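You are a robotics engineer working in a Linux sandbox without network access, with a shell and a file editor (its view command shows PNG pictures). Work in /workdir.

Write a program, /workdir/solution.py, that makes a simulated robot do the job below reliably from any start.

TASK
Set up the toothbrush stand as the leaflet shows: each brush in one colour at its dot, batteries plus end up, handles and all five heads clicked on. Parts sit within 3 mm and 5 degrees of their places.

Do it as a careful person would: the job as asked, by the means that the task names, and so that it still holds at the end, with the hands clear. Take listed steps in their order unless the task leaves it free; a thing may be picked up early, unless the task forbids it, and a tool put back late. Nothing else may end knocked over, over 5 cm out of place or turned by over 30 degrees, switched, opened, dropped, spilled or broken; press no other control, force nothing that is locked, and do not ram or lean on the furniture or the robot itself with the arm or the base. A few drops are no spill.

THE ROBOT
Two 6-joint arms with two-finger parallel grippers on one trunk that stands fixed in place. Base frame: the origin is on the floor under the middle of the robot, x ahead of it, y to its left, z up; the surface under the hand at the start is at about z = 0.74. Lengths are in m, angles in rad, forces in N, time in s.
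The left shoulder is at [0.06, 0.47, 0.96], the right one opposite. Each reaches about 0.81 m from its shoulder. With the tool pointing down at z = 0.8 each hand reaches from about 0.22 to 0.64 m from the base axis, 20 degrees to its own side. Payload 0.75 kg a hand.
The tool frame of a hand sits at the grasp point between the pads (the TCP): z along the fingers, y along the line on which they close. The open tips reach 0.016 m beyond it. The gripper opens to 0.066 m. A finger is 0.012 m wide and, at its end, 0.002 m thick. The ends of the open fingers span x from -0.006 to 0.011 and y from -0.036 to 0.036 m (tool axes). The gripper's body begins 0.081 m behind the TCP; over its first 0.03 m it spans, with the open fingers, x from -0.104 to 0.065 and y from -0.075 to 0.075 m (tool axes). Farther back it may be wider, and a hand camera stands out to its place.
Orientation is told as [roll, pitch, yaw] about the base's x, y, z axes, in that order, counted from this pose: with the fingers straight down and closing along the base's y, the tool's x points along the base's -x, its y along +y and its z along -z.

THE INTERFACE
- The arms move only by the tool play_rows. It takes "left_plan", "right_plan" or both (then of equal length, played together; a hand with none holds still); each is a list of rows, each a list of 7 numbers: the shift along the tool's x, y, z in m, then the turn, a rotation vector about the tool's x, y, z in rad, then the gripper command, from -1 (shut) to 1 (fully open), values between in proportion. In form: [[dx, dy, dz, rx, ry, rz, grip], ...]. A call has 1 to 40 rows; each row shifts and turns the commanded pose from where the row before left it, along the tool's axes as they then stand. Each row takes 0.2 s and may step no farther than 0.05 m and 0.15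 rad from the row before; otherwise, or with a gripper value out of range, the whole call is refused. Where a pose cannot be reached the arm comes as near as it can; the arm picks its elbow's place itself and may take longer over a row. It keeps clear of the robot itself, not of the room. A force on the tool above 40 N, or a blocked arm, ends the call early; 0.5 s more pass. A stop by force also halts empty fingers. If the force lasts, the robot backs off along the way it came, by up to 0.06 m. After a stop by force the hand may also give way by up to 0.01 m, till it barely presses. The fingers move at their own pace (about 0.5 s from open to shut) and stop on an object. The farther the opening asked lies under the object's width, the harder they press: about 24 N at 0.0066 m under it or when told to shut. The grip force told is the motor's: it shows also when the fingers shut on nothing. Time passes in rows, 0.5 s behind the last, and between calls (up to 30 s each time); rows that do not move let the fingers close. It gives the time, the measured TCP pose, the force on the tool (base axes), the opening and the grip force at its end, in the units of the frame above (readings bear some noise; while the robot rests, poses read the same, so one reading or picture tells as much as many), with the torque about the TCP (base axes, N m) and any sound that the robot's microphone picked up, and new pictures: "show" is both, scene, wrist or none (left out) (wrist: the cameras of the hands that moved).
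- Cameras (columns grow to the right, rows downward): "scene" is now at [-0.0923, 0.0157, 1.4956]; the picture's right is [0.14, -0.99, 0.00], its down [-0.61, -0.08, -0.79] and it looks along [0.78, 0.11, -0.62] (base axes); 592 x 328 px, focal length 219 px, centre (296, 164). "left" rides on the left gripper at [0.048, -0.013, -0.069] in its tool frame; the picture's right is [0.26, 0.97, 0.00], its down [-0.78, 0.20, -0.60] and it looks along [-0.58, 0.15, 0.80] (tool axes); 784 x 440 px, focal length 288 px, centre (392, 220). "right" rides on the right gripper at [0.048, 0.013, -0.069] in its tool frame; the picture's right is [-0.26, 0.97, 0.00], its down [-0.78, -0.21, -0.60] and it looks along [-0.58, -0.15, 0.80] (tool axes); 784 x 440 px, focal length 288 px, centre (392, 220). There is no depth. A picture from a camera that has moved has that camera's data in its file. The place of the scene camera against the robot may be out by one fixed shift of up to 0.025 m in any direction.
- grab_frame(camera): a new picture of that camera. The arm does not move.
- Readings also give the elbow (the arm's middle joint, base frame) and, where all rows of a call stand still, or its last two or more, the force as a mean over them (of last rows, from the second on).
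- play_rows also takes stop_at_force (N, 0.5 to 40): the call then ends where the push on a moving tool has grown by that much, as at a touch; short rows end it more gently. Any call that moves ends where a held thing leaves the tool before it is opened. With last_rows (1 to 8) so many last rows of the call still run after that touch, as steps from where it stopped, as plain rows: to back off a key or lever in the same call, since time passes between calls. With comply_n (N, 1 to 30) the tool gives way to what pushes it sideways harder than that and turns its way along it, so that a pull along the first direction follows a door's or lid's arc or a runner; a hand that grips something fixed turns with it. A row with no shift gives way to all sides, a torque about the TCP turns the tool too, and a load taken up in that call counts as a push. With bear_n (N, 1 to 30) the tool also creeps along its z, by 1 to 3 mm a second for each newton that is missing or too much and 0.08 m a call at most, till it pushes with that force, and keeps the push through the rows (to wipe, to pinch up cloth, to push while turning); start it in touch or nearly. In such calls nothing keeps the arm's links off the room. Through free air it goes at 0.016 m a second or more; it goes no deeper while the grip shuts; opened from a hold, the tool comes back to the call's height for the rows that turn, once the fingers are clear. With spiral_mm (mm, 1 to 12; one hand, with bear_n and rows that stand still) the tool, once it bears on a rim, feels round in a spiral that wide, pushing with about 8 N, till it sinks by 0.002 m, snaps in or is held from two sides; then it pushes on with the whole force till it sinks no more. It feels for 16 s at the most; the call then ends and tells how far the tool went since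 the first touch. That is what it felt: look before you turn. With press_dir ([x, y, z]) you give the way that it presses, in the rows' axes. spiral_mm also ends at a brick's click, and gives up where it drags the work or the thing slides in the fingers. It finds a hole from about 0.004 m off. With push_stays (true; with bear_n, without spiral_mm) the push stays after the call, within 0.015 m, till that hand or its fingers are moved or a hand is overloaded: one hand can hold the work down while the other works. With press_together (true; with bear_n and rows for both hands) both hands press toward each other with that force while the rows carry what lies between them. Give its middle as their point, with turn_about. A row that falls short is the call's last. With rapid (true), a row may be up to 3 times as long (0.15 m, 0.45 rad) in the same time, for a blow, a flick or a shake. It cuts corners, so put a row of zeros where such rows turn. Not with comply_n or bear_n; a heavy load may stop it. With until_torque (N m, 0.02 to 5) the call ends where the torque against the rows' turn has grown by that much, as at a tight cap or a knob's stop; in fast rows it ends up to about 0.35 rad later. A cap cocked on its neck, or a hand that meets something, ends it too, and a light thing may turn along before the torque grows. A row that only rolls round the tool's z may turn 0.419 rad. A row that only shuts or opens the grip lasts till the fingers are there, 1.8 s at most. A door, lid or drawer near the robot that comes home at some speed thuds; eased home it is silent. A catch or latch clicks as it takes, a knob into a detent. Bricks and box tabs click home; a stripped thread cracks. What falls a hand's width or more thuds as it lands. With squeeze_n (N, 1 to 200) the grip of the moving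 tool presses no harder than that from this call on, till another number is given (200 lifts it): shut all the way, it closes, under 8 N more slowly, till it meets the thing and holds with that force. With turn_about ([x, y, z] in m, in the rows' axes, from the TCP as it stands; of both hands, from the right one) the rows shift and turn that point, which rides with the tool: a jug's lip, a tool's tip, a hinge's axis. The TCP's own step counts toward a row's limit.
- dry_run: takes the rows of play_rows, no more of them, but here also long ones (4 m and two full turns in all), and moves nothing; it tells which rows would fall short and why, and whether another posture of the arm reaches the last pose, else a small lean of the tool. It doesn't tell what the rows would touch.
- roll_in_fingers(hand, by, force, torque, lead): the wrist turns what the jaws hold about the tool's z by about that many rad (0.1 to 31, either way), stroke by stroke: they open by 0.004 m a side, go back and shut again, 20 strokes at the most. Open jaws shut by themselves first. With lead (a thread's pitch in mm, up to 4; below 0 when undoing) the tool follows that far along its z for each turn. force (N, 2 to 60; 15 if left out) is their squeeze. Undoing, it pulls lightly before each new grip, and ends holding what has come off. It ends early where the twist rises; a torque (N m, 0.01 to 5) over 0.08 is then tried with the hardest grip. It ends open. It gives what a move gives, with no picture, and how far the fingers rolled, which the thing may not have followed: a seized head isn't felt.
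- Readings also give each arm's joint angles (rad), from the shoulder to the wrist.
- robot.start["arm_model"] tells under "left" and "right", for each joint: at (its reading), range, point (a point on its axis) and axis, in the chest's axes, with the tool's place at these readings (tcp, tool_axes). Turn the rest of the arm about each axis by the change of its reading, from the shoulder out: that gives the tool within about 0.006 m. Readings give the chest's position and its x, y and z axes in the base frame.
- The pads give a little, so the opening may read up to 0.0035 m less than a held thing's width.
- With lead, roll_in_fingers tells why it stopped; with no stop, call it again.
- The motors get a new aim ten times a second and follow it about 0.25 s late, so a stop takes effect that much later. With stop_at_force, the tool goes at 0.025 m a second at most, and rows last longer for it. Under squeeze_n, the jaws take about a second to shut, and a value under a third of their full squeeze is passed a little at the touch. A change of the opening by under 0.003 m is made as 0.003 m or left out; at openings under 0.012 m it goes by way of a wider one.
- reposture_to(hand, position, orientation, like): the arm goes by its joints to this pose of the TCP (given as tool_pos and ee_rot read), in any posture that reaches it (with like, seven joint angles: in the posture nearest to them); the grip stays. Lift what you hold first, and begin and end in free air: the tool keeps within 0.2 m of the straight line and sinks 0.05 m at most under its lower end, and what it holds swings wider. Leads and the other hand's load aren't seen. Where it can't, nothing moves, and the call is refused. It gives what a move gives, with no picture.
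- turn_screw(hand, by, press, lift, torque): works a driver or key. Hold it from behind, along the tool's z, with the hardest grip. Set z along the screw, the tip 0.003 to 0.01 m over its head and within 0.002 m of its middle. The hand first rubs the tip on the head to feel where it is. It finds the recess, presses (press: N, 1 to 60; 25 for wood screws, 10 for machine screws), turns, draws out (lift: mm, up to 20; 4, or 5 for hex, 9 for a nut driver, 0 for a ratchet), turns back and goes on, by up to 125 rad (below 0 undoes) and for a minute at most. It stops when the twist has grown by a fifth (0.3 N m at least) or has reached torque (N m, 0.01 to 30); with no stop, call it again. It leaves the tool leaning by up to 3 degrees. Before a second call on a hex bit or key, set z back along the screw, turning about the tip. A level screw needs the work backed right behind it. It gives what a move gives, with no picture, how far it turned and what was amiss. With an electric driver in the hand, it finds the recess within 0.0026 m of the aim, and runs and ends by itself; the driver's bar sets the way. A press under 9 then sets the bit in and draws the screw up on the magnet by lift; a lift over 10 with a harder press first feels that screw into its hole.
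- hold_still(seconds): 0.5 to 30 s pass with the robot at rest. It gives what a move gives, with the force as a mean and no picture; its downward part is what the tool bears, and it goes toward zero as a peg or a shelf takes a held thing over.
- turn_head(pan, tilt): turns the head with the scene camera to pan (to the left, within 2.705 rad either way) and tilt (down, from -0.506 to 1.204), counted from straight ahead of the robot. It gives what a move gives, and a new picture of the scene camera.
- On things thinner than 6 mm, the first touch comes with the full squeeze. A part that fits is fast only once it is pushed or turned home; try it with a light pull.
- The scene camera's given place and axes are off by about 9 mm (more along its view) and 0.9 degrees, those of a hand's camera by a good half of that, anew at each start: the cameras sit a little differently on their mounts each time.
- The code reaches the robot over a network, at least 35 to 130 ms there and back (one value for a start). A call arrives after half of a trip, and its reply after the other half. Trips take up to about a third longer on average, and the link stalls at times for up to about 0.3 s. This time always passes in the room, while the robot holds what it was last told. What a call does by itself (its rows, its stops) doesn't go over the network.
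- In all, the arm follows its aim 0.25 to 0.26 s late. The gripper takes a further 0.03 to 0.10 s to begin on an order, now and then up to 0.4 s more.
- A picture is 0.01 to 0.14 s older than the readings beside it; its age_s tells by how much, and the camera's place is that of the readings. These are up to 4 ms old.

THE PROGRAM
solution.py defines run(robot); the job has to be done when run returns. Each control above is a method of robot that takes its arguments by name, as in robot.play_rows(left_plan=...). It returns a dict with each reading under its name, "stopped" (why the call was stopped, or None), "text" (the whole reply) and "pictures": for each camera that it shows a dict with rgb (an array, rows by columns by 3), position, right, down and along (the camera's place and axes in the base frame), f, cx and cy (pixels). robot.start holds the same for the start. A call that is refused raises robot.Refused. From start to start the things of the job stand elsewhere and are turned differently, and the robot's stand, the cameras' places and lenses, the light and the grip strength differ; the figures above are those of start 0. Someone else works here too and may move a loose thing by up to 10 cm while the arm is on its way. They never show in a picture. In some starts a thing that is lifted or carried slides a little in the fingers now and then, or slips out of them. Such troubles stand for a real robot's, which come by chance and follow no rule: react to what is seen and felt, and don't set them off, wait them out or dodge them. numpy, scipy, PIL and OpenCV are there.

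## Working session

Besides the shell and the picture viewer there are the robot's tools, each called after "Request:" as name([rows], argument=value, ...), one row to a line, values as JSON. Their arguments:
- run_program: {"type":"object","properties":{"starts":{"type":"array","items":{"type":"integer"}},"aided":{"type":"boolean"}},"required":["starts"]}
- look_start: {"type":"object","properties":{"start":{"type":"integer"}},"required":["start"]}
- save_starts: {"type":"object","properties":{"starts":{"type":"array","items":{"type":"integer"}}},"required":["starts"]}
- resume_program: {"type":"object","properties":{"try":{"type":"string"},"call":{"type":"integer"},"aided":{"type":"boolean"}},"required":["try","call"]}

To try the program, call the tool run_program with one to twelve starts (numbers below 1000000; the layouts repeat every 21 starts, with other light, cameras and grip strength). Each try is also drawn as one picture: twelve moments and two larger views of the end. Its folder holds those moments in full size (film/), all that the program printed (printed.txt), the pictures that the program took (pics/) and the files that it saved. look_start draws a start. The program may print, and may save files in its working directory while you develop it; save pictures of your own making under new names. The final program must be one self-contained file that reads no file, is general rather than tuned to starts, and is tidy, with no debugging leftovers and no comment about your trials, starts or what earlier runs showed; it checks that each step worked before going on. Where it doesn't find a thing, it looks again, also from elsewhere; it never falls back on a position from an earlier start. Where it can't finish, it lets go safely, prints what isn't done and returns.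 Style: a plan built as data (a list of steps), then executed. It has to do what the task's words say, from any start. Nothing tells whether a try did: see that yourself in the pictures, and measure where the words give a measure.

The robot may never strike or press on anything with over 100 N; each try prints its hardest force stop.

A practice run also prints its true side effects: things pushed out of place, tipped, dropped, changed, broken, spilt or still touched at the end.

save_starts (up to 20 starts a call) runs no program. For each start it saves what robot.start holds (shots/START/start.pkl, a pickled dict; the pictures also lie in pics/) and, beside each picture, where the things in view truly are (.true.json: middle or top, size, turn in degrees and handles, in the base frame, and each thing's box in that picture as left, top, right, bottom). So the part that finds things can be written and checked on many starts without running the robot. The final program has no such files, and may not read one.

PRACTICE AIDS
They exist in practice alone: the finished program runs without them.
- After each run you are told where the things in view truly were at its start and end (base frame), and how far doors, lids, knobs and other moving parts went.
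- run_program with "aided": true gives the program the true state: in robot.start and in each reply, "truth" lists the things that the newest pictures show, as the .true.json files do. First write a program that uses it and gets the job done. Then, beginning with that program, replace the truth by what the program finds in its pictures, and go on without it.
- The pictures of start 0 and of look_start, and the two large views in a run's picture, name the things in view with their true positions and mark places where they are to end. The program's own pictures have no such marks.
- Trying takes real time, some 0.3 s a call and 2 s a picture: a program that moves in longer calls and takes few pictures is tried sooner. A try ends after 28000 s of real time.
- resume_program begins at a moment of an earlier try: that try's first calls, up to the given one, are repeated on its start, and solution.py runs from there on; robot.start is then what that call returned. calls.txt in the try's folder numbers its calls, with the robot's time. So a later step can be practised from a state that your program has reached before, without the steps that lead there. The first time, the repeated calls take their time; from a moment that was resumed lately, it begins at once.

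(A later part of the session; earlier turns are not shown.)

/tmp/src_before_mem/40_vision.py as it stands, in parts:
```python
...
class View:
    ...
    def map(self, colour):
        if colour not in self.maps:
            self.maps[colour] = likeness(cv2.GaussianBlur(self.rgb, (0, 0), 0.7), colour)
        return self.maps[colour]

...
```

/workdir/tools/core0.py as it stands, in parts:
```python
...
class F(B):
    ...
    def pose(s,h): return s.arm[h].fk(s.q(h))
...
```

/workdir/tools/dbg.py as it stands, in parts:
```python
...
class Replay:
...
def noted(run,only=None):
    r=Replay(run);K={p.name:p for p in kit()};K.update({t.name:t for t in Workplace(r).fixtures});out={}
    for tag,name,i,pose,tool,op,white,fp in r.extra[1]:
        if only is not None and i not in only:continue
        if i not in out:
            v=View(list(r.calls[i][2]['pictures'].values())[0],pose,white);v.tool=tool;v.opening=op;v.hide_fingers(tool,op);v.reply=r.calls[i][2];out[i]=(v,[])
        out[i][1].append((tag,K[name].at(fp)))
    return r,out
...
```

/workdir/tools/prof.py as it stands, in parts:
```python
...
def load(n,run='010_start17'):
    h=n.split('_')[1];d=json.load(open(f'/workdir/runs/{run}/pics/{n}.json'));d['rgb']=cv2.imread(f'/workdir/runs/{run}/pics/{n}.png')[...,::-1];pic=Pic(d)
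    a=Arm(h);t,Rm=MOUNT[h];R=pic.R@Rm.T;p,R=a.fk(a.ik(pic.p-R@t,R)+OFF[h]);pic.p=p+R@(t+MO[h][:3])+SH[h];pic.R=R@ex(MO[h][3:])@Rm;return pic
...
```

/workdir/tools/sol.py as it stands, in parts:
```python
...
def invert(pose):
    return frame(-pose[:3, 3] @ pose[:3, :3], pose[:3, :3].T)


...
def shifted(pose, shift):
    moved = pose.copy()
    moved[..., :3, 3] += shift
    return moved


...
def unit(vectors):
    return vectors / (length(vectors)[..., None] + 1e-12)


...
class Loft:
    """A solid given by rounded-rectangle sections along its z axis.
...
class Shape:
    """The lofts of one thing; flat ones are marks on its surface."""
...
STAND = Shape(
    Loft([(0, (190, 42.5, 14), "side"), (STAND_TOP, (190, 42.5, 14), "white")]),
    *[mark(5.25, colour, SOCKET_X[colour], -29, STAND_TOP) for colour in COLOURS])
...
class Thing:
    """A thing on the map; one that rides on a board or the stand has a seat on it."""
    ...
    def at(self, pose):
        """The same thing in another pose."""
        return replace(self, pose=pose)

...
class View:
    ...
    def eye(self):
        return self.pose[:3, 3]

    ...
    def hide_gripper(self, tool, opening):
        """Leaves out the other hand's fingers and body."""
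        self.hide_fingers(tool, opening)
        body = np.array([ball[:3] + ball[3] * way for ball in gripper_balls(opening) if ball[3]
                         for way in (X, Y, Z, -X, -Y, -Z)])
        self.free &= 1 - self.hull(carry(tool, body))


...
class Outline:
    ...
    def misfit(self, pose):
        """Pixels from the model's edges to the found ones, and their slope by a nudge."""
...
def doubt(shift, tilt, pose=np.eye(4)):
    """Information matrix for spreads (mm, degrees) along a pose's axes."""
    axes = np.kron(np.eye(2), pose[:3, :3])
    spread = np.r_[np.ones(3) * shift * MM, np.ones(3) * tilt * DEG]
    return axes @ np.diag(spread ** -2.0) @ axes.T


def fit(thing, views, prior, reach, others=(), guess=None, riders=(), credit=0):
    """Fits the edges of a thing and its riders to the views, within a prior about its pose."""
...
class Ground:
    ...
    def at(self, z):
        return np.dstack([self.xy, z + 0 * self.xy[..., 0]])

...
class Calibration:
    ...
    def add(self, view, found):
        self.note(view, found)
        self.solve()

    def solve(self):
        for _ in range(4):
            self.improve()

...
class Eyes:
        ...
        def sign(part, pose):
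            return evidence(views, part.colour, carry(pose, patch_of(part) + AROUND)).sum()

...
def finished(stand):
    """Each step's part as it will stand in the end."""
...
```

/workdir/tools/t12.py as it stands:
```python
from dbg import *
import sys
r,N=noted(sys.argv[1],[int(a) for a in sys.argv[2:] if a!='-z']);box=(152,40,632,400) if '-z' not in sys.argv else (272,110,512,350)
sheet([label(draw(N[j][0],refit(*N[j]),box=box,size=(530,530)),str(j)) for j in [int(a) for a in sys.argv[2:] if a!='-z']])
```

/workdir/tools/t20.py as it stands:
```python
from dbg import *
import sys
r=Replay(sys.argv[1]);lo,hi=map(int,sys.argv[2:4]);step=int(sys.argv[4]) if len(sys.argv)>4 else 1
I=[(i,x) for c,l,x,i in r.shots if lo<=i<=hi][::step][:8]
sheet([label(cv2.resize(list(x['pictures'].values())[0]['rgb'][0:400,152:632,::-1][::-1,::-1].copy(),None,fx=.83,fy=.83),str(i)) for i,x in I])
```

```bash
cd /workdir; sed -n 956,1010p runs/028_start26/printed.txt | cut -c1-230; echo ......; sed -n 1077,1140p runs/028_start35/printed.txt | cut -c1-200; sed -n 1185,1207p runs/028_start35/printed.txt | cut -c1-200
```

```text
STEP tube tube tube [('left', 1.1, 32, 28)] call 1082 t1992 cpu161
  [1087]pre tube m0.83/0.90 n157 [-0.5 -4.2 -0.5] [ 0.7 -0.4 -0. ]
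  [1089]pre tube m0.80/0.88 n162 [ 0.5  1.4 -0.1] [ 1.  -0.3  0. ]
  [1093]pre tube m0.80/0.88 n202 [0.3 1.7 1.3] [ 1.  -0.2  0. ]
 at [ 0.29  0.04 -1.62]
  [1095]pre tube m0.79/0.87 n204 [ 0.   1.1 -0.5] [ 1.1 -0.1  0. ]
 at [-0.28  0.33 -0.31]
 grip [ 0.2 -0.4  1.1 -3.1 -1.3 -0.2] 25.6 8.5
 lift [1.6, -1.6, -3.8] [ 0.03 -0.28 -0.2 ]
  [1099]held tube m0.62/0.68 n132 [-0.8  1.2  6.5] [ 0.8  1.  -0.5]
  [1104]held tube m0.72/0.77 n160 [0.5 0.1 1.7] [ 0.1  2.9 -0. ]
  [1104]stand stand m0.98/0.98 n71 [-0.1 -0.3  0.3] [0.2 0.1 0. ]
 miss [ -0.28   1.1  -23.15] [-2.6 -0.   0.2]
 spotter [-103.66 -187.03  108.96] 0.99
  [1107]held tube m0.64/0.69 n162 [-0.  -0.1  0.1] [ 0.1  0.1 -0. ]
  [1107]stand stand m0.94/0.95 n78 [ 0.3 -0.9  1.8] [ 0.1 -0.1 -0.1]
  [1108]stand stand m0.96/0.93 n102 [-0.6  1.1  0.6] [0.1 0.1 0. ]
  [1108]side tube m0.11/0.11 n69 [-0.2  0.5  0.4] [-0.  -0.1 -0. ]
 miss [  0.24   0.36 -21.22] [-2.7 -0.2  0.1]
  [1110]held tube m0.68/0.73 n162 [0.1 0.  0.3] [ 0. -0. -0.]
  [1110]stand stand m0.97/0.98 n81 [-0.1 -0.1  0. ] [ 0.2  0.  -0.1]
  [1111]stand stand m0.96/0.95 n101 [-0.1  1.7  1.9] [0.1 0.  0.1]
  [1111]side tube m0.14/0.12 n58 [-0.6  2.2  1.9] [-0.1 -0.2 -0. ]
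 miss [ -0.25   1.35 -17.06] [0.1 0.1 0.1]
  [1116]held tube m0.68/0.74 n161 [ 0. -0. -0.] [ 0. -0. -0.]
  [1116]stand stand m0.93/0.96 n88 [-0.2  0.1  0.3] [ 0.2  0.1 -0. ]
  [1117]stand stand m0.96/0.94 n104 [0.6 2.6 4.5] [ 0.1 -0.1  0.2]
  [1117]side tube m0.11/0.09 n62 [-0.   0.3  0.2] [-0.  -0.1 -0. ]
 miss [  0.32   1.24 -15.34] [-0.   0.  -0.1]
  [1122]held tube m0.69/0.74 n160 [-0.1  0.   0.1] [-0.  -0.1  0. ]
  [1122]stand stand m0.93/0.96 n93 [-0.2 -0.3 -0. ] [0.2 0.1 0. ]
  [1123]stand stand m0.95/0.93 n104 [0.9 3.1 5.7] [ 0.2 -0.1  0.2]
  [1123]side tube m0.09/0.08 n64 [ 0.  -0.3 -0.4] [-0.2 -0.5 -0. ]
 miss [  0.3    0.47 -15.77] [-0.   0.1 -0. ]
   11:11.3(1) [0.8 0.4]   7:9.9(1) [ 1.5 -0.1]   6:6.2(0) [0.8 0.4]
  [1127]held tube m0.76/0.79 n133 [ 0.1 -0.1 -0.3] [ 0.   0.1 -0. ]
  [1127]stand stand m0.80/0.88 n111 [-0.3 -0.2  0.1] [ 0.2  0.1 -0.1]
  [1128]stand stand m0.95/0.95 n105 [1.  3.1 6. ] [ 0.2 -0.2  0.2]
  [1128]side tube m0.11/0.11 n46 [-0.2  0.7  0.6] [-0.1 -0.1 -0. ]
 miss [-0.93 -0.67 -6.15] [-0.2 -0.  -0.2]
 ENTRY tube [-0.9 -0.7] -4.8
   0N:5.6(6) [ 2.2 -0.3] 0.2    2N:5.0(5) [ 2.2 -1.4] 0.5    4N:4.7(8) [ 2.3 -1.5] 0.7    6N:2.7(8) [ 1.4 -0.3] 0.5    6N:2.0(10) [1.6 0.1] 0.5    4N:1.2(8) [ 1.8 -0.2] 0.6 
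  [1136]held tube m0.81/0.84 n144 [-1.1 -0.2 -5.4] [ 0.4  3.9 -0.2]
  [1136]stand stand m0.80/0.87 n107 [-0.2 -0.3  0.6] [ 0.1  0.1 -0. ]
  [1137]stand stand m0.95/0.94 n106 [1.  3.2 6.5] [ 0.2 -0.2  0.2]
  [1137]side tube m0.10/0.09 n45 [ 0.  -0.2 -0.1] [-0.1 -0.1 -0. ]
 miss [-0.35 -2.11 -5.9 ] [-3.4 -1.1 -0.6]
NOT HOME
   0N:6.2(-2) [ 1.3 -0.5] 0.1    2N:6.1(1) [ 1.4 -0.1] 0.6    4N:6.1(3) [1.3 0.1] 0.6    6N:5.2(12) [ 1.2 -0. ] 0.7    8N:1.8(11) [1.2 1.2] 0.4    4N:1.1(8) [1.4 1.3] 0.8 
  [1145]held tube m0.79/0.82 n137 [-3.7  0.3 -2.8] [ 0.3  5.4 -0.2]
  [1145]stand stand m0.77/0.85 n107 [-0.2  0.2 -0. ] [ 0.2  0.1 -0. ]
  [1146]stand stand m0.97/0.97 n102 [1.2 3.4 6.7] [ 0.2 -0.2  0.2]
  [1146]side tube m0.07/0.07 n60 [-0.4  1.3  0.8] [-0. -0. -0.]
 miss [-1.49  0.74 -5.89] [-4.9 -1.2 -1. ]
NOT HOME
......
STEP tube tube tube [('left', 0.0, 16, 10)] call 1166 t2279 cpu168
  [1170]pre tube m0.76/0.80 n140 [-2.3 -3.7  5.8] [-0.2  0.5  0. ]
  [1172]pre tube m0.81/0.82 n139 [ 0.2 -0.3 -1.3] [-0.3  0.6  0. ]
  [1176]pre tube m0.89/0.90 n199 [-0.8  0.1 -0.7] [-0.1  0.5  0. ]
 at [-0.32 -0.8   0.29]
 grip [ 0.4  0.  -2.2  0.7 -1.9  2.9] 11.5 10.4
 lift [0.7, 0.0, -4.5] [ 1.   -1.88 -2.74]
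  [1180]held tube m0.71/0.73 n169 [-1.2 -2.   5.2] [ 1.6  0.8 -0.4]
  [1185]held tube m0.47/0.49 n166 [-0.1  0.3 -1. ] [-0.4 -0.7  0.1]
  [1185]slip tube m0.55/0.55 n163 [ 0.4 -0.2  5.5] [ 1.8  3.3 -0.4]
  [1185]slip tube m0.63/0.63 n74 [-118.4    1.5  -59.5] [ -0.8 -81.1  -0.5]
  [1185]stand stand m0.97/0.97 n86 [-0.4  0.3  0.2] [-0.   0.1  0. ]
 miss [ -1.1    1.69 -25.81] [ 1.  -0.   0.3]
 spotter [  30.88 -229.76   62.12] 1.0
  [1188]held tube m0.46/0.47 n165 [ 0.1  0.1 -0.4] [-0.  0.  0.]
  [1188]stand stand m0.96/0.97 n86 [-0.1 -0.6  1.9] [ 0.  0. -0.]
  [1189]stand stand m0.92/0.96 n132 [ 1.1 -0.6  1.2] [0.1 0.1 0. ]
  [1189]side tube m0.67/0.72 n81 [0.6 2.1 5.2] [-0.9 -0.   0.7]
 miss [ -1.37  -1.51 -29.52] [ 1.9  0.  -0.4]
  [1192]held tube m0.61/0.59 n168 [-0.1 -0.1  4.2] [ 1.   1.1 -0.2]
  [1192]stand stand m0.97/0.98 n84 [0.1 0.5 0.1] [-0.   0.1  0. ]
  [1193]stand stand m0.87/0.91 n125 [-0.2 -0.8  1.4] [0.1 0.1 0. ]
  [1193]side tube m0.76/0.74 n85 [0.6 1.6 4. ] [-0.8  0.   0.6]
 miss [  0.99   0.71 -15.7 ] [-0.7 -0.6 -0.4]
  [1198]held tube m0.48/0.48 n163 [-4.6  0.4  5.6] [ 0.9  0.5 -0.2]
  [1198]stand stand m0.95/0.95 n84 [0.1 0.1 0.1] [-0.   0.   0.1]
  [1199]stand stand m0.88/0.93 n123 [-0.9 -0.9  2. ] [0.1 0.1 0. ]
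  [1199]side tube m0.59/0.60 n77 [0.5 1.9 4.7] [-1.2  0.8  0.5]
 miss [  1.24   4.22 -18.52] [ 0.6 -1.2 -0.4]
  [1202]held tube m0.58/0.56 n142 [-0.6  0.1  4.9] [0.  0.5 0. ]
  [1202]stand stand m0.94/0.97 n82 [0.  0.4 0. ] [-0.  0.  0.]
  [1203]stand stand m0.90/0.95 n122 [-1.1 -1.   2.2] [0.  0.1 0. ]
  [1203]side tube m0.85/0.83 n81 [0.4 1.6 4.4] [-1.4  0.9  0.8]
 miss [  1.17   0.21 -13.48] [ 0.8 -0.9 -0.6]
  [1205]held tube m0.55/0.51 n169 [-0.5  0.3  3.2] [-0.   0.8  0.1]
  [1205]stand stand m0.94/0.96 n85 [-0.1  0.4  0. ] [0.  0.  0.1]
  [1206]stand stand m0.91/0.95 n121 [-1.2 -0.8  2.4] [0.  0.1 0. ]
  [1206]side tube m0.84/0.85 n84 [0.4 1.2 3.1] [-0.9  0.4  0.6]
 miss [ -0.08  -0.1  -13.15] [ 0.3 -0.  -0.5]
   11:16.2(-1) [2.5 0.1]
  [1208]held tube m0.49/0.48 n169 [-0.2  0.8  3.2] [-0.   1.5  0.1]
  [1208]stand stand m0.93/0.94 n84 [-0.   0.6  0.1] [-0.  0.  0.]
  [1209]stand stand m0.90/0.95 n122 [-1.1 -0.8  2.6] [0.  0.1 0. ]
  [1209]side tube m0.77/0.80 n84 [0.2 1.1 3. ] [-1.1  0.7  0.6]
 miss [ -3.9    0.65 -16.12] [ 0.1  0.9 -0.9]
 ENTRY tube [-3.9  0.7] 5.1
AGAIN
  [1212]held tube m0.52/0.52 n167 [-0.3  0.4  4. ] [0.2 1.9 0.1]
  [1212]stand stand m0.87/0.87 n87 [0.2 0.5 0.2] [0.  0.  0.1]
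  [1213]stand stand m0.90/0.95 n122 [-1.1 -0.8  2.8] [0.  0.1 0. ]
  [1213]side tube m0.81/0.84 n82 [0.3 1.7 4.5] [-1.1  1.   0.6]
 miss [ -5.99   1.01 -20.55] [-0.3  1.2 -1.5]
  [1215]held tube m0.46/0.44 n175 [-0.2  0.6  3.1] [-0.1  2.2  0.2]
  [1215]stand stand m0.86/0.86 n92 [-0.1  0.7  0.1] [-0.  0.  0.]
  [1216]stand stand m0.91/0.95 n120 [-1.  -0.7  3. ] [0.  0.1 0. ]
  [1216]side tube m0.76/0.80 n82 [0.1 0.8 2.3] [-1.5  1.4  0.6]
 miss [ -0.42  -0.04 -16.06] [-0.3  0.2 -0.5]
   10:13.3(1) [1.3 0. ]   6:8.8(1) [ 1.3 -0.1]   6:4.5(1) [-0.1  0.6]
  [1220]held tube m0.39/0.39 n143 [-0.1  0.2  3.3] [-0.   1.6  0.1]
  [1220]slip tube m0.31/0.28 n157 [ 1.1  0.6 -4.8] [-0.8  1.2  0.3]
  [1220]slip tube m0.56/0.56 n70 [-110.6   -4.   -73.7] [ -0.7 -84.8  -0.2]
  [1220]stand stand m0.80/0.80 n101 [-0.1  0.4  0. ] [0. 0. 0.]
  [1221]stand stand m0.90/0.95 n122 [-0.9 -0.4  3.2] [0.  0.1 0. ]
  [1221]side tube m0.74/0.77 n66 [0.1 1.  3.3] [-1.3  1.1  0.4]
 ENTRY tube [ 0.4 -0.5] -9.7
   4N:0.6(7) [ 0.4 -1.3] 0.4 
  [1260]held tube m0.36/0.37 n147 [ 0.5 -0.2  1.2] [-0.2  1.   0.1]
  [1260]stand stand m0.78/0.79 n117 [0.2 0.3 0. ] [0.  0.  0.1]
  [1261]stand stand m0.88/0.94 n127 [-0.7  0.3  4.6] [ 0.1 -0.   0.1]
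  [1261]side tube m0.78/0.81 n64 [-0.1  0.3  1.4] [-0.8  0.7  0.1]
 miss [-0.59  0.1  -1.12] [ 0.1  0.2 -0.7]
  [1264]stand stand m0.91/0.95 n137 [-0.   0.4 -0. ] [-0.  0.  0.]
  [1264]base tube m0.43/0.41 n120 [-0.5  1.3  3.2] [ 0.7  0.3 -0. ]
 sits tube 0.43 0.41 [-0.18  0.55  3.24]
DOUBT
  [1269]stand stand m0.95/0.97 n128 [0.1 0.8 0. ] [0. 0. 0.]
  [1269]base tube m0.42/0.41 n112 [-0.4  1.   3.3] [ 0.7  0.2 -0. ]
 sits tube 0.42 0.41 [-0.26  0.3   3.34]
  [1272]stand stand m1.00/1.00 n40 [ 0.1  0.2 -0.7] [ 0. -0. -0.]
  [1272]base tube m0.94/0.94 n101 [ 1.5 -0.5 -2.7] [ 1.1  1.5 -0. ]
 sits tube 0.94 0.94 [ 3.14 -1.64 -2.71]
  [1275]stand stand m0.95/0.98 n106 [-0.5  0.3  0.4] [0.  0.1 0. ]
  [1275]base tube m0.88/0.91 n83 [ 0.   0.1 -0.8] [ 0.3 -0.3 -0. ]
 sits tube 0.88 0.91 [-0.27 -0.24 -0.84]
TRUE toothpaste tube [ 0.2 -1.1 -0. ] yaw -7.0 tilt 0 stand [0.427, -0.008] -124.0
MARK 19 1276
STEP cup cup cup [('right', 0.1, 24, 56)] call 1276 t2488 cpu183
```

```bash
cd /workdir/tools; sed -n 40,140p dbg.py; python t20.py 028_start26 1093 1146 3
```

```text
class Lazy(dict):
    def __init__(s,d,f):super().__init__(d);s.f=f
    def __missing__(s,k):
        if k!='rgb':raise KeyError(k)
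        return cv2.imread(s.f)[...,::-1].copy()
class Replay:
    Refused=KeyError
    def __init__(s,run):
        s.start,s.calls,s.extra=pickle.load(open(glob.glob(f'/workdir/runs/{run}/log.pkl')[0],'rb'));s.shots=[];last=s.start;s.truth={}
        F=iter(sorted(glob.glob(f'/workdir/runs/{run}/pics/*.png'),key=lambda f:int(f.split('/')[-1].split('_')[0]))[3:])
        for i,(n,k,r) in enumerate(s.calls):
            for c,p in (r.get('pictures') or {}).items():
                if 'rgb' not in p:r['pictures'][c]=Lazy(p,next(F))
        for i,(n,k,r) in enumerate(s.calls):
            if n=='grab_frame':s.shots.append((k['camera'],last,r,i))
            else:last=r
        for r in[s.start]+[c[2] for c in s.calls]:
            for t in r.get('truth') or []:s.truth[(t['name'],tuple(t['centre']))]=t
    def grab_frame(s,camera):return s.cur
    def turn_head(s,**k):return [c[2] for c in s.calls if c[0]=='turn_head'][0]
    def view(s,w,i):
        c,last,r,_=s.shots[i];h=w.hands[c=='right'];h.reply=last;s.cur=r;return h.look()
def recal(r,n=20):
    w=Workplace(r);e=Eyes(w);e.first_glance();it=iter(range(999));lf=w.look_from
    w.look_from=lambda h,t:r.view(w,next(it));e.calibration.telling=lambda h,tools,p,c:tools[:sum(s[0]==h.side for s in r.shots[:n])]
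    V=e.calibrate();return w,e,V
def report(w,r,first=True):
    out=[];T=list(r.truth.values());st=[t for t in T if 'stand' in t['name']][0];off=w.stand.pose[:2,3]-st['centre'][:2]
    for p in w.parts:
        if p.pose is None:out.append('MISSING '+p.name);continue
        c=[t for t in T if (p.kind in t['name'] and (p.colour not in COLOURS or p.colour in t['name']) and 'board' not in t['name'] and (p.kind!='battery' or t['name']=='battery'))]
        if not c:continue
        t=min(c,key=lambda t:length(p.middle-t['centre']));d=(p.middle-t['centre']-np.r_[off,0])*1e3;dy=0 if p.kind in ROUND else wrap(yaw_of(p.pose)/DEG-t['yaw'],180 if p.kind=='hood' else 360)
        if (length(d)>7 or abs(dy)>5 or p.upright!=(t['tilt']<10)) and not(p.kind=='head' and len(c)<5 and length(d)>30):out.append(f"{p.name} {d.round()} yaw{dy:.0f} up{p.upright}")
    return out
def cached(run,n=24):
    import os
    f=f'/tmp/cal_{run}.pkl';r=Replay(run)
    if not os.path.exists(f):
        w,e,V=recal(r,n);pickle.dump((e.calibration.errors,e.calibration.places,[h.white for h in w.hands],w.leaflet.pose),open(f,'wb'))
    er,pl,wh,lf=pickle.load(open(f,'rb'));w=Workplace(r);e=Eyes(w);e.calibration.errors=er;e.calibration.places=pl;w.stand.pose=e.calibration.place;w.leaflet.pose=lf
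    for h,x,a in zip(w.hands,er,wh):h.arm.offsets=x[:6].copy();h.mount=nudged(CAMERA_MOUNT[h.side],x[6:]);h.white=a
    return r,w,e,[r.view(w,i) for i in range(len(r.shots))]
def hsb(rgb):
    red,green,blue=np.moveaxis(rgb,-1,0);total=red+green+blue+0.08
    warm,yellow=(red-(green+blue)/2)/total,0.866*(green-blue)/total
    return np.stack([(np.degrees(np.arctan2(yellow,warm))+80)%360-80,np.hypot(warm,yellow),rgb.max(-1)],-1)
def truething(w,t):
    n=t['name'];k=[p for p in w.parts if p.kind in n and (p.colour not in COLOURS or p.colour in n) and (p.kind!='battery' or n=='battery')]
    if not k or 'board' in n:return None
    p=k[0];R=level(0,0,0,t['yaw']*DEG);return p.at(shifted(R,np.array(t['centre'])-carry(R,p.shape.middle)))
class Stub:
    Refused=KeyError
    def __init__(s,n):s.start=pickle.load(open(f'/workdir/shots/{n}/start.pkl','rb'))
def truths(s):
    T={}
    for c in['scene','left','right']:
        for t in json.load(open(f'/workdir/shots/{s}/pics/000_{c}.true.json'))['things']:T[(t['name'],tuple(t['centre']))]=t
    return list(T.values())
def world(s):
    w=Workplace(Stub(s));T=truths(s);L=lambda t,z=TABLE:level(*t['centre'][:2],z,t['yaw']*DEG)
    w.stand.pose=L([t for t in T if 'stand' in t['name']][0]);w.leaflet.pose=level(.75,w.stand.pose[1,3]*.5,TABLE,-np.pi/2)
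    for t in T:
        x=truething(w,t)
        if x and x.kind!='head':
            p=[p for p in w.parts if p.name==x.name and p.pose is None][0];p.pose=x.pose
            if t['tilt']>45:
                q=resting_poses(p,True)[2];p.pose=shifted(q,np.r_[t['centre'][:2],TABLE]-carry(q,p.shape.middle)*[1,1,0])
    def mid(k):
        P=[p.pose for p in w.parts if p.kind==k and p.pose is not None];return np.mean([p[:3,3] for p in P],0),yaw_of(P[0]),len(P)
    c,y,n=mid('handle');w.handle_board.pose=level(*c[:2],TABLE,y)@level(0,-.058,0)
    c,y,n2=mid('ring');w.peg_board.pose=level(*c[:2],TABLE,y+np.pi)@level(0,.028,0)
    for h,peg in zip([p for p in w.parts if p.kind=='head'],HEAD_PEGS):h.pose=w.peg_board.pose@peg
    return w
def topview(w,S=290,txt=''):
    im=np.full((int(.75*S),int(1.35*S),3),255,'u1');px=lambda p:np.c_[(.75-p[:,1])*S,(.9-p[:,0])*S].astype(np.int32)
    for y in(.47,-.47):cv2.circle(im,tuple(px(np.array([[.06,y]]))[0].tolist()),int(.6*S),(200,200,200),1)
    C=dict(pink=(200,100,255),green=(0,160,0),blue=(255,0,0),yellow=(0,200,230),red=(0,0,255),clear=(255,200,100),wood=(150,210,230),white=(170,170,170))
    for t in w.things():
        cv2.fillConvexPoly(im,cv2.convexHull(px(carry(t.pose,t.shape.skin))),C[t.colour])
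        if t.kind=='stand':
            for k,x in SOCKET_X.items():cv2.circle(im,tuple(px(carry(t.pose,np.array([[x*MM,-.015,0]])))[0].tolist()),3,C.get(k,(0,0,0)),-1)
    cv2.rectangle(im,(0,0),im.shape[1::-1],(0,0,0),1);return label(im,txt)
def describe(m):
    z=m.grasp[:3,2];T=m.goal@m.grasp
    return f"{m.hand.side[0].upper()}{np.degrees(np.arccos(-z[2]))*(1 if m.grasp[2,0]<.01 else -1):.0f}@{np.degrees(np.arctan2(-T[0,1],T[1,1])):.0f}w{m.width*1e3:.0f}={m.cost:.1f}"
def noted(run,only=None):
    r=Replay(run);K={p.name:p for p in kit()};K.update({t.name:t for t in Workplace(r).fixtures});out={}
    for tag,name,i,pose,tool,op,white,fp in r.extra[1]:
        if only is not None and i not in only:continue
        if i not in out:
            v=View(list(r.calls[i][2]['pictures'].values())[0],pose,white);v.tool=tool;v.opening=op;v.hide_fingers(tool,op);v.reply=r.calls[i][2];out[i]=(v,[])
        out[i][1].append((tag,K[name].at(fp)))
    return r,out
def refit(v,L,reach=3):return [fit(t,[v],doubt(1e-3,1e-3),reach,[u for _,u in L]) for _,t in L]
```

View /workdir/view/a.png

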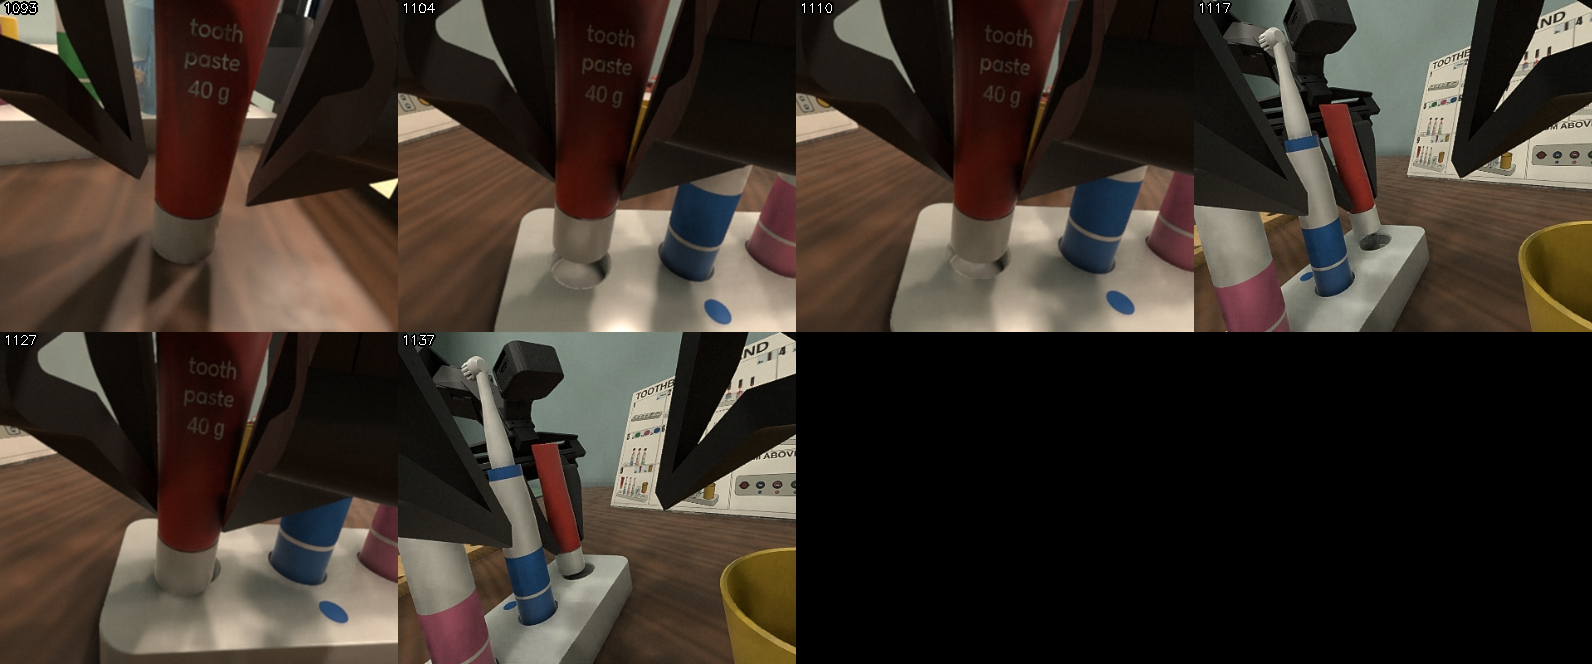

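```bash
cd /workdir/tools; python t12.py 028_start26 1093 1104 1116 1117 1127 1137
```

```text
(no output)
```

View /workdir/view/a.png

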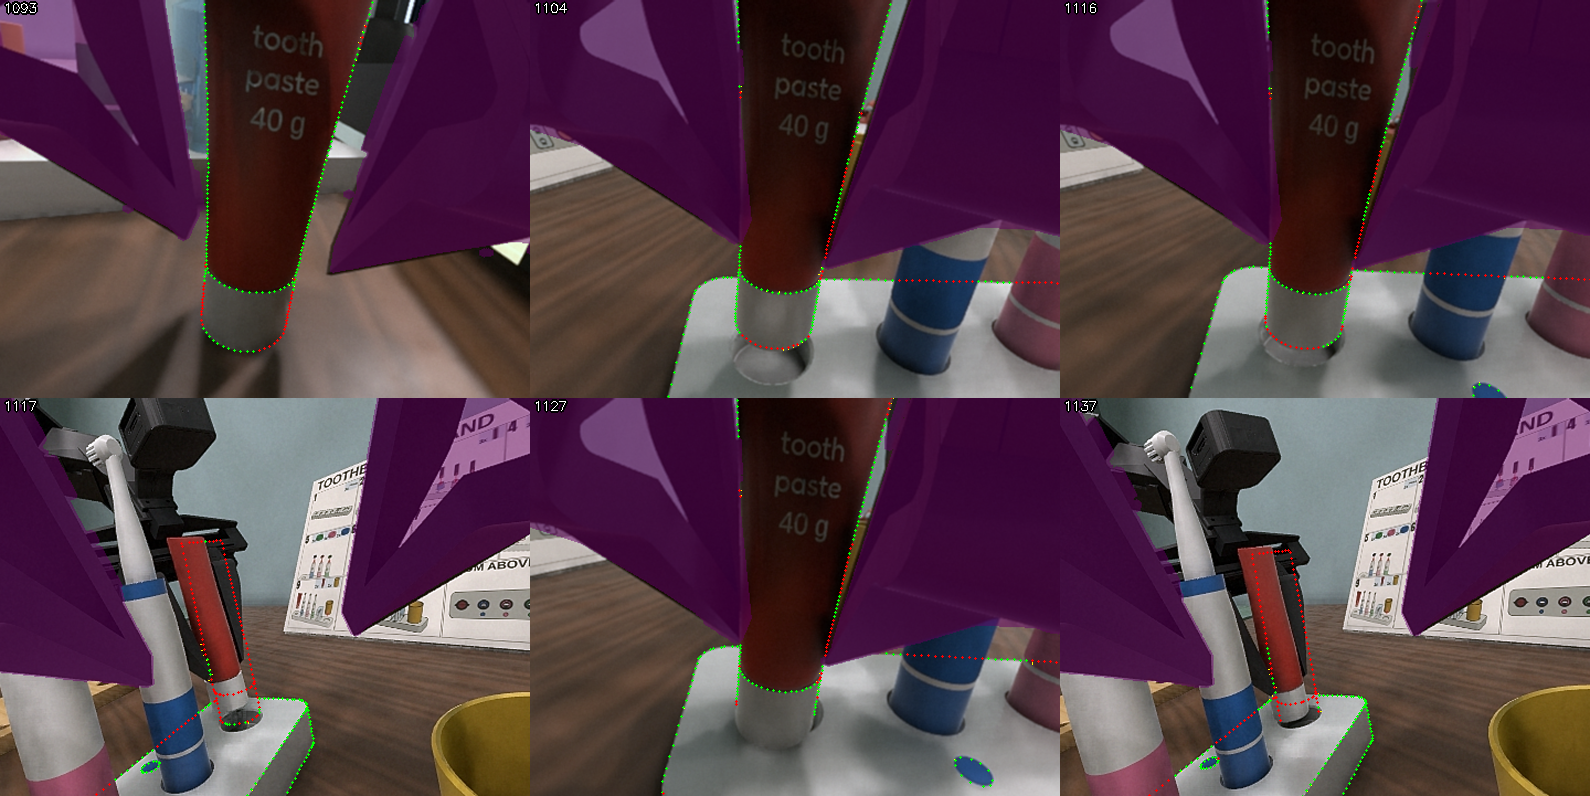

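```bash
cd /workdir/tools; cat t26.py; python - <<'E'
import json,glob
S=set()
for f in glob.glob('/workdir/shots/*/pics/000_scene.true.json'):
    for t in json.load(open(f))['things']:
        if 'tube' in t['name'] or 'cup' in t['name']:S.add((t['name'],tuple(t['size']),t['centre'][2]))
print(S)
E
grep -h " grip " ../runs/028_start{3,18,26}/printed.txt | awk '{print $(NF-1),$NF}' | tr '\n' ';'
```

```text
from dbg import *
import sys
from multiprocessing import Pool
S=[]
for run in('026_start21','026_start24','026_start26','026_start32'):
    r=Replay(run);idx=[i for tag,name,i,*_ in r.extra[1] if name=='tube' and tag in('pre','base')]
    r,N=noted(run,idx)
    for j in idx:
        v,L=N[j];t=[l[1] for l in L if l[1].kind=='tube'][0];t.pose=level(*t.pose[:3,3],yaw_of(t.pose));S.append((v,t))
zs=[21,35,50,65,80,95,110,122]
def shape(b,a,oval=1):
    return Shape(Loft([(0,14,'white')]+[(z,(x,y,y+oval*(x-y),y),'red') for z,x,y in zip(zs[:-1],a,b)]+[(122,(a[-1],b[-1],b[-1]),'red')]))
def one(arg):
    (b,a,o),k=arg;v,t=S[k];t=replace(t,shape=shape(b,a,o));f=fit(t,[v],doubt(3,(.7,.7,6)),9,credit=.2)
    res=[[] for z in zs];O=f.outlines[0];e=O.misfit(f.pose)[0]*length(v.eye-t.middle)/v.focal*1e3
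    eye=localise(f.pose,v.eye);az=np.degrees(np.arctan2(abs(eye[0]),abs(eye[1])))
    return f.sharpness,az,[(e[m].mean() if (m:=(abs(O.points[:,2]*1e3-z)<7)&(O.weight>.5)&(abs(O.along[:,2])>.8)&(abs(e)<2.5)).sum()>3 else np.nan) for z in zs]
u=(np.array(zs)-21)/101
if __name__=='__main__':
  print(len(S))
  C={'lin0':(14-13*u,14+7*u,0),'lin':(14-13*u,14+7*u,1),'smooth':(14-13*(3*u*u-2*u**3),14+7*u,1),'smooth0':(14-13*(3*u*u-2*u**3),14+7*u,0),'both':(14-13*(3*u*u-2*u**3),14+7*(3*u*u-2*u**3),1)}
  C.update(eval(sys.argv[1]) if len(sys.argv)>1 else {})
  import warnings;warnings.simplefilter('ignore')
  with Pool(3) as P:
    for n,c in C.items():
        R=P.map(one,[(c,k) for k in range(len(S))]);az=np.array([x[1] for x in R]);E=np.array([x[2] for x in R]);sh=np.array([x[0] for x in R])
        print(n,sh.mean().round(3))
        for lo,hi in((0,25),(25,65),(65,91)):m=(az>=lo)&(az<hi);print('   ',lo,m.sum(),sh[m].mean().round(2),np.nanmedian(E[m],0))
{('rinsing cup', (0.058, 0.057, 0.082), 0.781), ('toothpaste tube', (0.042, 0.028, 0.122), 0.801)}
24.7 31.5;24.5 31.0;24.2 30.3;12.7 31.0;12.8 30.7;12.6 31.0;23.5 31.0;23.5 31.4;23.5 30.6;20.4 31.0;20.2 30.9;20.4 31.0;13.2 31.0;13.1 30.7;13.7 30.6;13.2 30.8;13.4 31.3;39.4 11.1;11.2 8.3;25.4 7.7;25.9 7.9;55.8 8.3;25.0 32.9;24.3 32.7;24.3 33.8;12.8 33.5;12.5 32.9;12.8 32.4;23.4 33.0;23.4 33.0;23.7 33.0;20.2 33.2;20.5 32.3;20.2 33.3;13.1 33.1;13.1 33.2;13.4 33.1;13.8 32.8;13.4 33.0;13.4 33.0;39.4 9.7;12.2 8.3;55.4 8.8;24.3 33.2;24.6 33.1;24.3 33.0;12.8 33.2;12.8 33.3;12.8 33.1;23.4 33.0;23.7 33.1;23.4 32.9;20.2 32.8;20.2 32.9;20.2 33.2;13.4 32.8;13.1 33.2;13.1 32.8;13.1 33.1;13.4 33.1;39.4 9.5;9.6 10.2;25.6 8.5;25.6 7.9;25.6 8.4;55.0 8.5;
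```

```bash
cd /workdir/tools; cat > t27.py <<'E'
from dbg import *
import sys,os
from multiprocessing import Pool
S=[]
for run in('028_start1','028_start3','028_start18','028_start26','028_start35'):
    r=Replay(run);idx=[i for tag,name,i,*_ in r.extra[1] if name=='tube' and tag=='side']
    idx=idx[::max(1,len(idx)//7)][:7]
    r,N=noted(run,idx+[i-1 for i in idx])
    for j in idx:
        V=[]
        for k in(j-1,j):
            v,L=N[k];st=[l[1] for l in L if l[1].kind=='stand'][0];A=invert(st.pose);v.pose=A@v.pose;v.tool=A@v.tool;V.append(v)
            if k<j:t=[l[1] for l in L if l[0]=='held'][0];t=t.at(A@t.pose)
        V[1].hide_gripper(V[0].tool,V[0].opening)
        O=[p for p in finished(Thing('s','stand',STAND,'white',np.eye(4))) if p.kind not in('tube','cup','battery')]
        t.pose=shifted(t.pose,unit(V[0].eye-t.pose[:3,3])*.005)
        S.append([V,t,O,run,j])
zs=np.array([0,21,35,50,65,80,95,110,122.])
def shape(a,b,zs):
    return Shape(Loft([(z,(x,y,y),'red' if z else 'white') for z,x,y in zip(zs,a,b)]))
def one(arg):
    (a,b,z),k,pose=arg;V,t,O=S[k][:3];t=replace(t,shape=shape(a,b,z),pose=pose);f=max((fit(t,V,doubt(8,3),re,O,credit=.2) for re in(5,10)),key=lambda f:f.match)
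    J=[];E=[];W=[];P=[]
    for o in f.outlines:
        e,sl=o.misfit(f.pose);p=o.points*1e3;R=f.pose[:3,:3];g=sl[:,:3]@R*1e-3
        hat=np.array([np.interp(p[:,2],z,np.eye(len(z))[i]) for i in range(len(z))]).T
        x,y=hat@a,hat@b;dx=np.maximum(abs(p[:,0])-(x-y),0)*np.sign(p[:,0]);n=unit(np.c_[dx,p[:,1]])
        sx=np.sign(p[:,0])*(abs(dx)>0)
        da=g[:,0]*sx;db=g[:,0]*(n[:,0]-sx)+g[:,1]*n[:,1]
        dz=g[:,2]*(abs(p[:,2]-z[1])<.01)
        J.append(np.c_[hat*da[:,None],hat*db[:,None],dz]);P.append(sl);E.append(e);W.append(o.weight/(1+e**2))
    J,P,E,W=map(np.concatenate,(J,P,E,W));H=P.T@(P*W[:,None])+doubt(8,3);K=np.linalg.solve(H,P.T@(J*W[:,None]));J=J-P@K
    return f.pose,[ (f.agreed[s].mean()) for s in np.split(np.arange(f.count),[len(f.outlines[0].points)])],J.T@(J*W[:,None]),J.T@(W*E)
if __name__=='__main__':
  a=np.array([14,14,14.5,15.45,16.6,18.1,19.6,20.9,21.4]);b=np.array([14,14,13.4,12.1,9.6,6.6,3.6,1,.3]);a[:4]-=1;b[:4]-=1;z=zs.copy();poses=[s[1].pose for s in S]
  with Pool(2) as P:
    for it in range(7):
        R=P.map(one,[((a,b,z),k,poses[k]) for k in range(len(S))]);poses=[x[0] for x in R];m=np.array([x[1] for x in R]);ok=m.min(1)>.3
        H=sum(x[2] for x,o in zip(R,ok) if o);g=sum(x[3] for x,o in zip(R,ok) if o);d=np.linalg.solve(H+np.eye(len(g))*30,g)
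        print(it,ok.sum(),len(S),m.mean(0).round(2));a=a+d[:9];b=b+d[9:18];z[1]+=d[18];a=np.maximum(a,b);b=np.maximum(b,.2);print('  ',a.round(1),b.round(1),z[1].round(1))
  for s,mm in zip(S,m):print(s[3:],mm.round(2),end='; ')
E
time python t27.py
```

```text
0 22 33 [0.58 0.54]
   [13.1 13.1 13.6 14.5 15.9 17.6 19.4 20.8 21.3] [13.  13.  12.4 11.2  9.3  6.4  3.8  1.3  0.3] 21.4
1 26 33 [0.62 0.66]
   [13.1 13.1 13.5 14.3 15.7 17.3 19.2 20.6 21.2] [13.  13.  12.5 11.3  9.2  6.4  3.9  1.5  0.3] 21.6
2 32 33 [0.62 0.79]
   [13.1 13.1 13.4 14.2 15.6 17.3 19.1 20.3 21.1] [13.  13.  12.6 11.4  9.1  6.4  4.   1.7  0.3] 21.6
3 33 33 [0.63 0.81]
   [13.1 13.  13.3 14.2 15.6 17.2 19.  20.1 21.1] [13.  13.  12.7 11.4  9.1  6.5  4.1  1.8  0.3] 21.6
4 33 33 [0.63 0.82]
   [13.1 13.  13.2 14.1 15.6 17.1 18.9 20.  21.1] [13.  13.  12.7 11.5  9.1  6.6  4.2  1.9  0.3] 21.6
5 33 33 [0.64 0.82]
   [13.1 13.  13.2 14.1 15.5 17.1 18.9 19.8 21.1] [13.  13.  12.7 11.5  9.1  6.6  4.2  1.9  0.3] 21.6
6 33 33 [0.64 0.83]
   [13.  13.  13.2 14.1 15.5 17.  18.8 19.7 21. ] [13.  13.  12.8 11.5  9.1  6.6  4.3  2.   0.3] 21.6
['028_start1', 1142] [0.69 0.9 ]; ['028_start1', 1248] [0.66 0.9 ]; ['028_start1', 1311] [0.57 0.86]; ['028_start1', 1372] [0.59 0.79]; ['028_start1', 1512] [0.66 0.79]; ['028_start1', 1607] [0.6  0.91]; ['028_start1', 1671] [0.59 0.74]; ['028_start3', 1091] [0.71 0.89]; ['028_start3', 1101] [0.76 0.93]; ['028_start3', 1109] [0.66 0.47]; ['028_start3', 1168] [0.68 0.88]; ['028_start3', 1175] [0.68 0.9 ]; ['028_start3', 1186] [0.64 0.64]; ['028_start3', 1196] [0.66 0.87]; ['028_start18', 1095] [0.77 0.87]; ['028_start18', 1100] [0.67 0.78]; ['028_start18', 1103] [0.64 0.79]; ['028_start18', 1108] [0.53 0.69]; ['028_start18', 1114] [0.57 0.67]; ['028_start26', 1108] [0.55 0.92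]; ['028_start26', 1161] [0.72 0.78]; ['028_start26', 1255] [0.61 0.77]; ['028_start26', 1298] [0.77 0.86]; ['028_start26', 1338] [0.8  0.88]; ['028_start26', 1378] [0.65 0.88]; ['028_start26', 1412] [0.74 0.91]; ['028_start35', 1189] [0.58 0.77]; ['028_start35', 1199] [0.58 0.84]; ['028_start35', 1206] [0.53 0.92]; ['028_start35', 1213] [0.56 0.89]; ['028_start35', 1221] [0.5  0.72]; ['028_start35', 1231] [0.56 0.93]; ['028_start35', 1243] [0.54 0.87]; 
real	0m14.492s
user	0m22.825s
sys	0m0.374s
```

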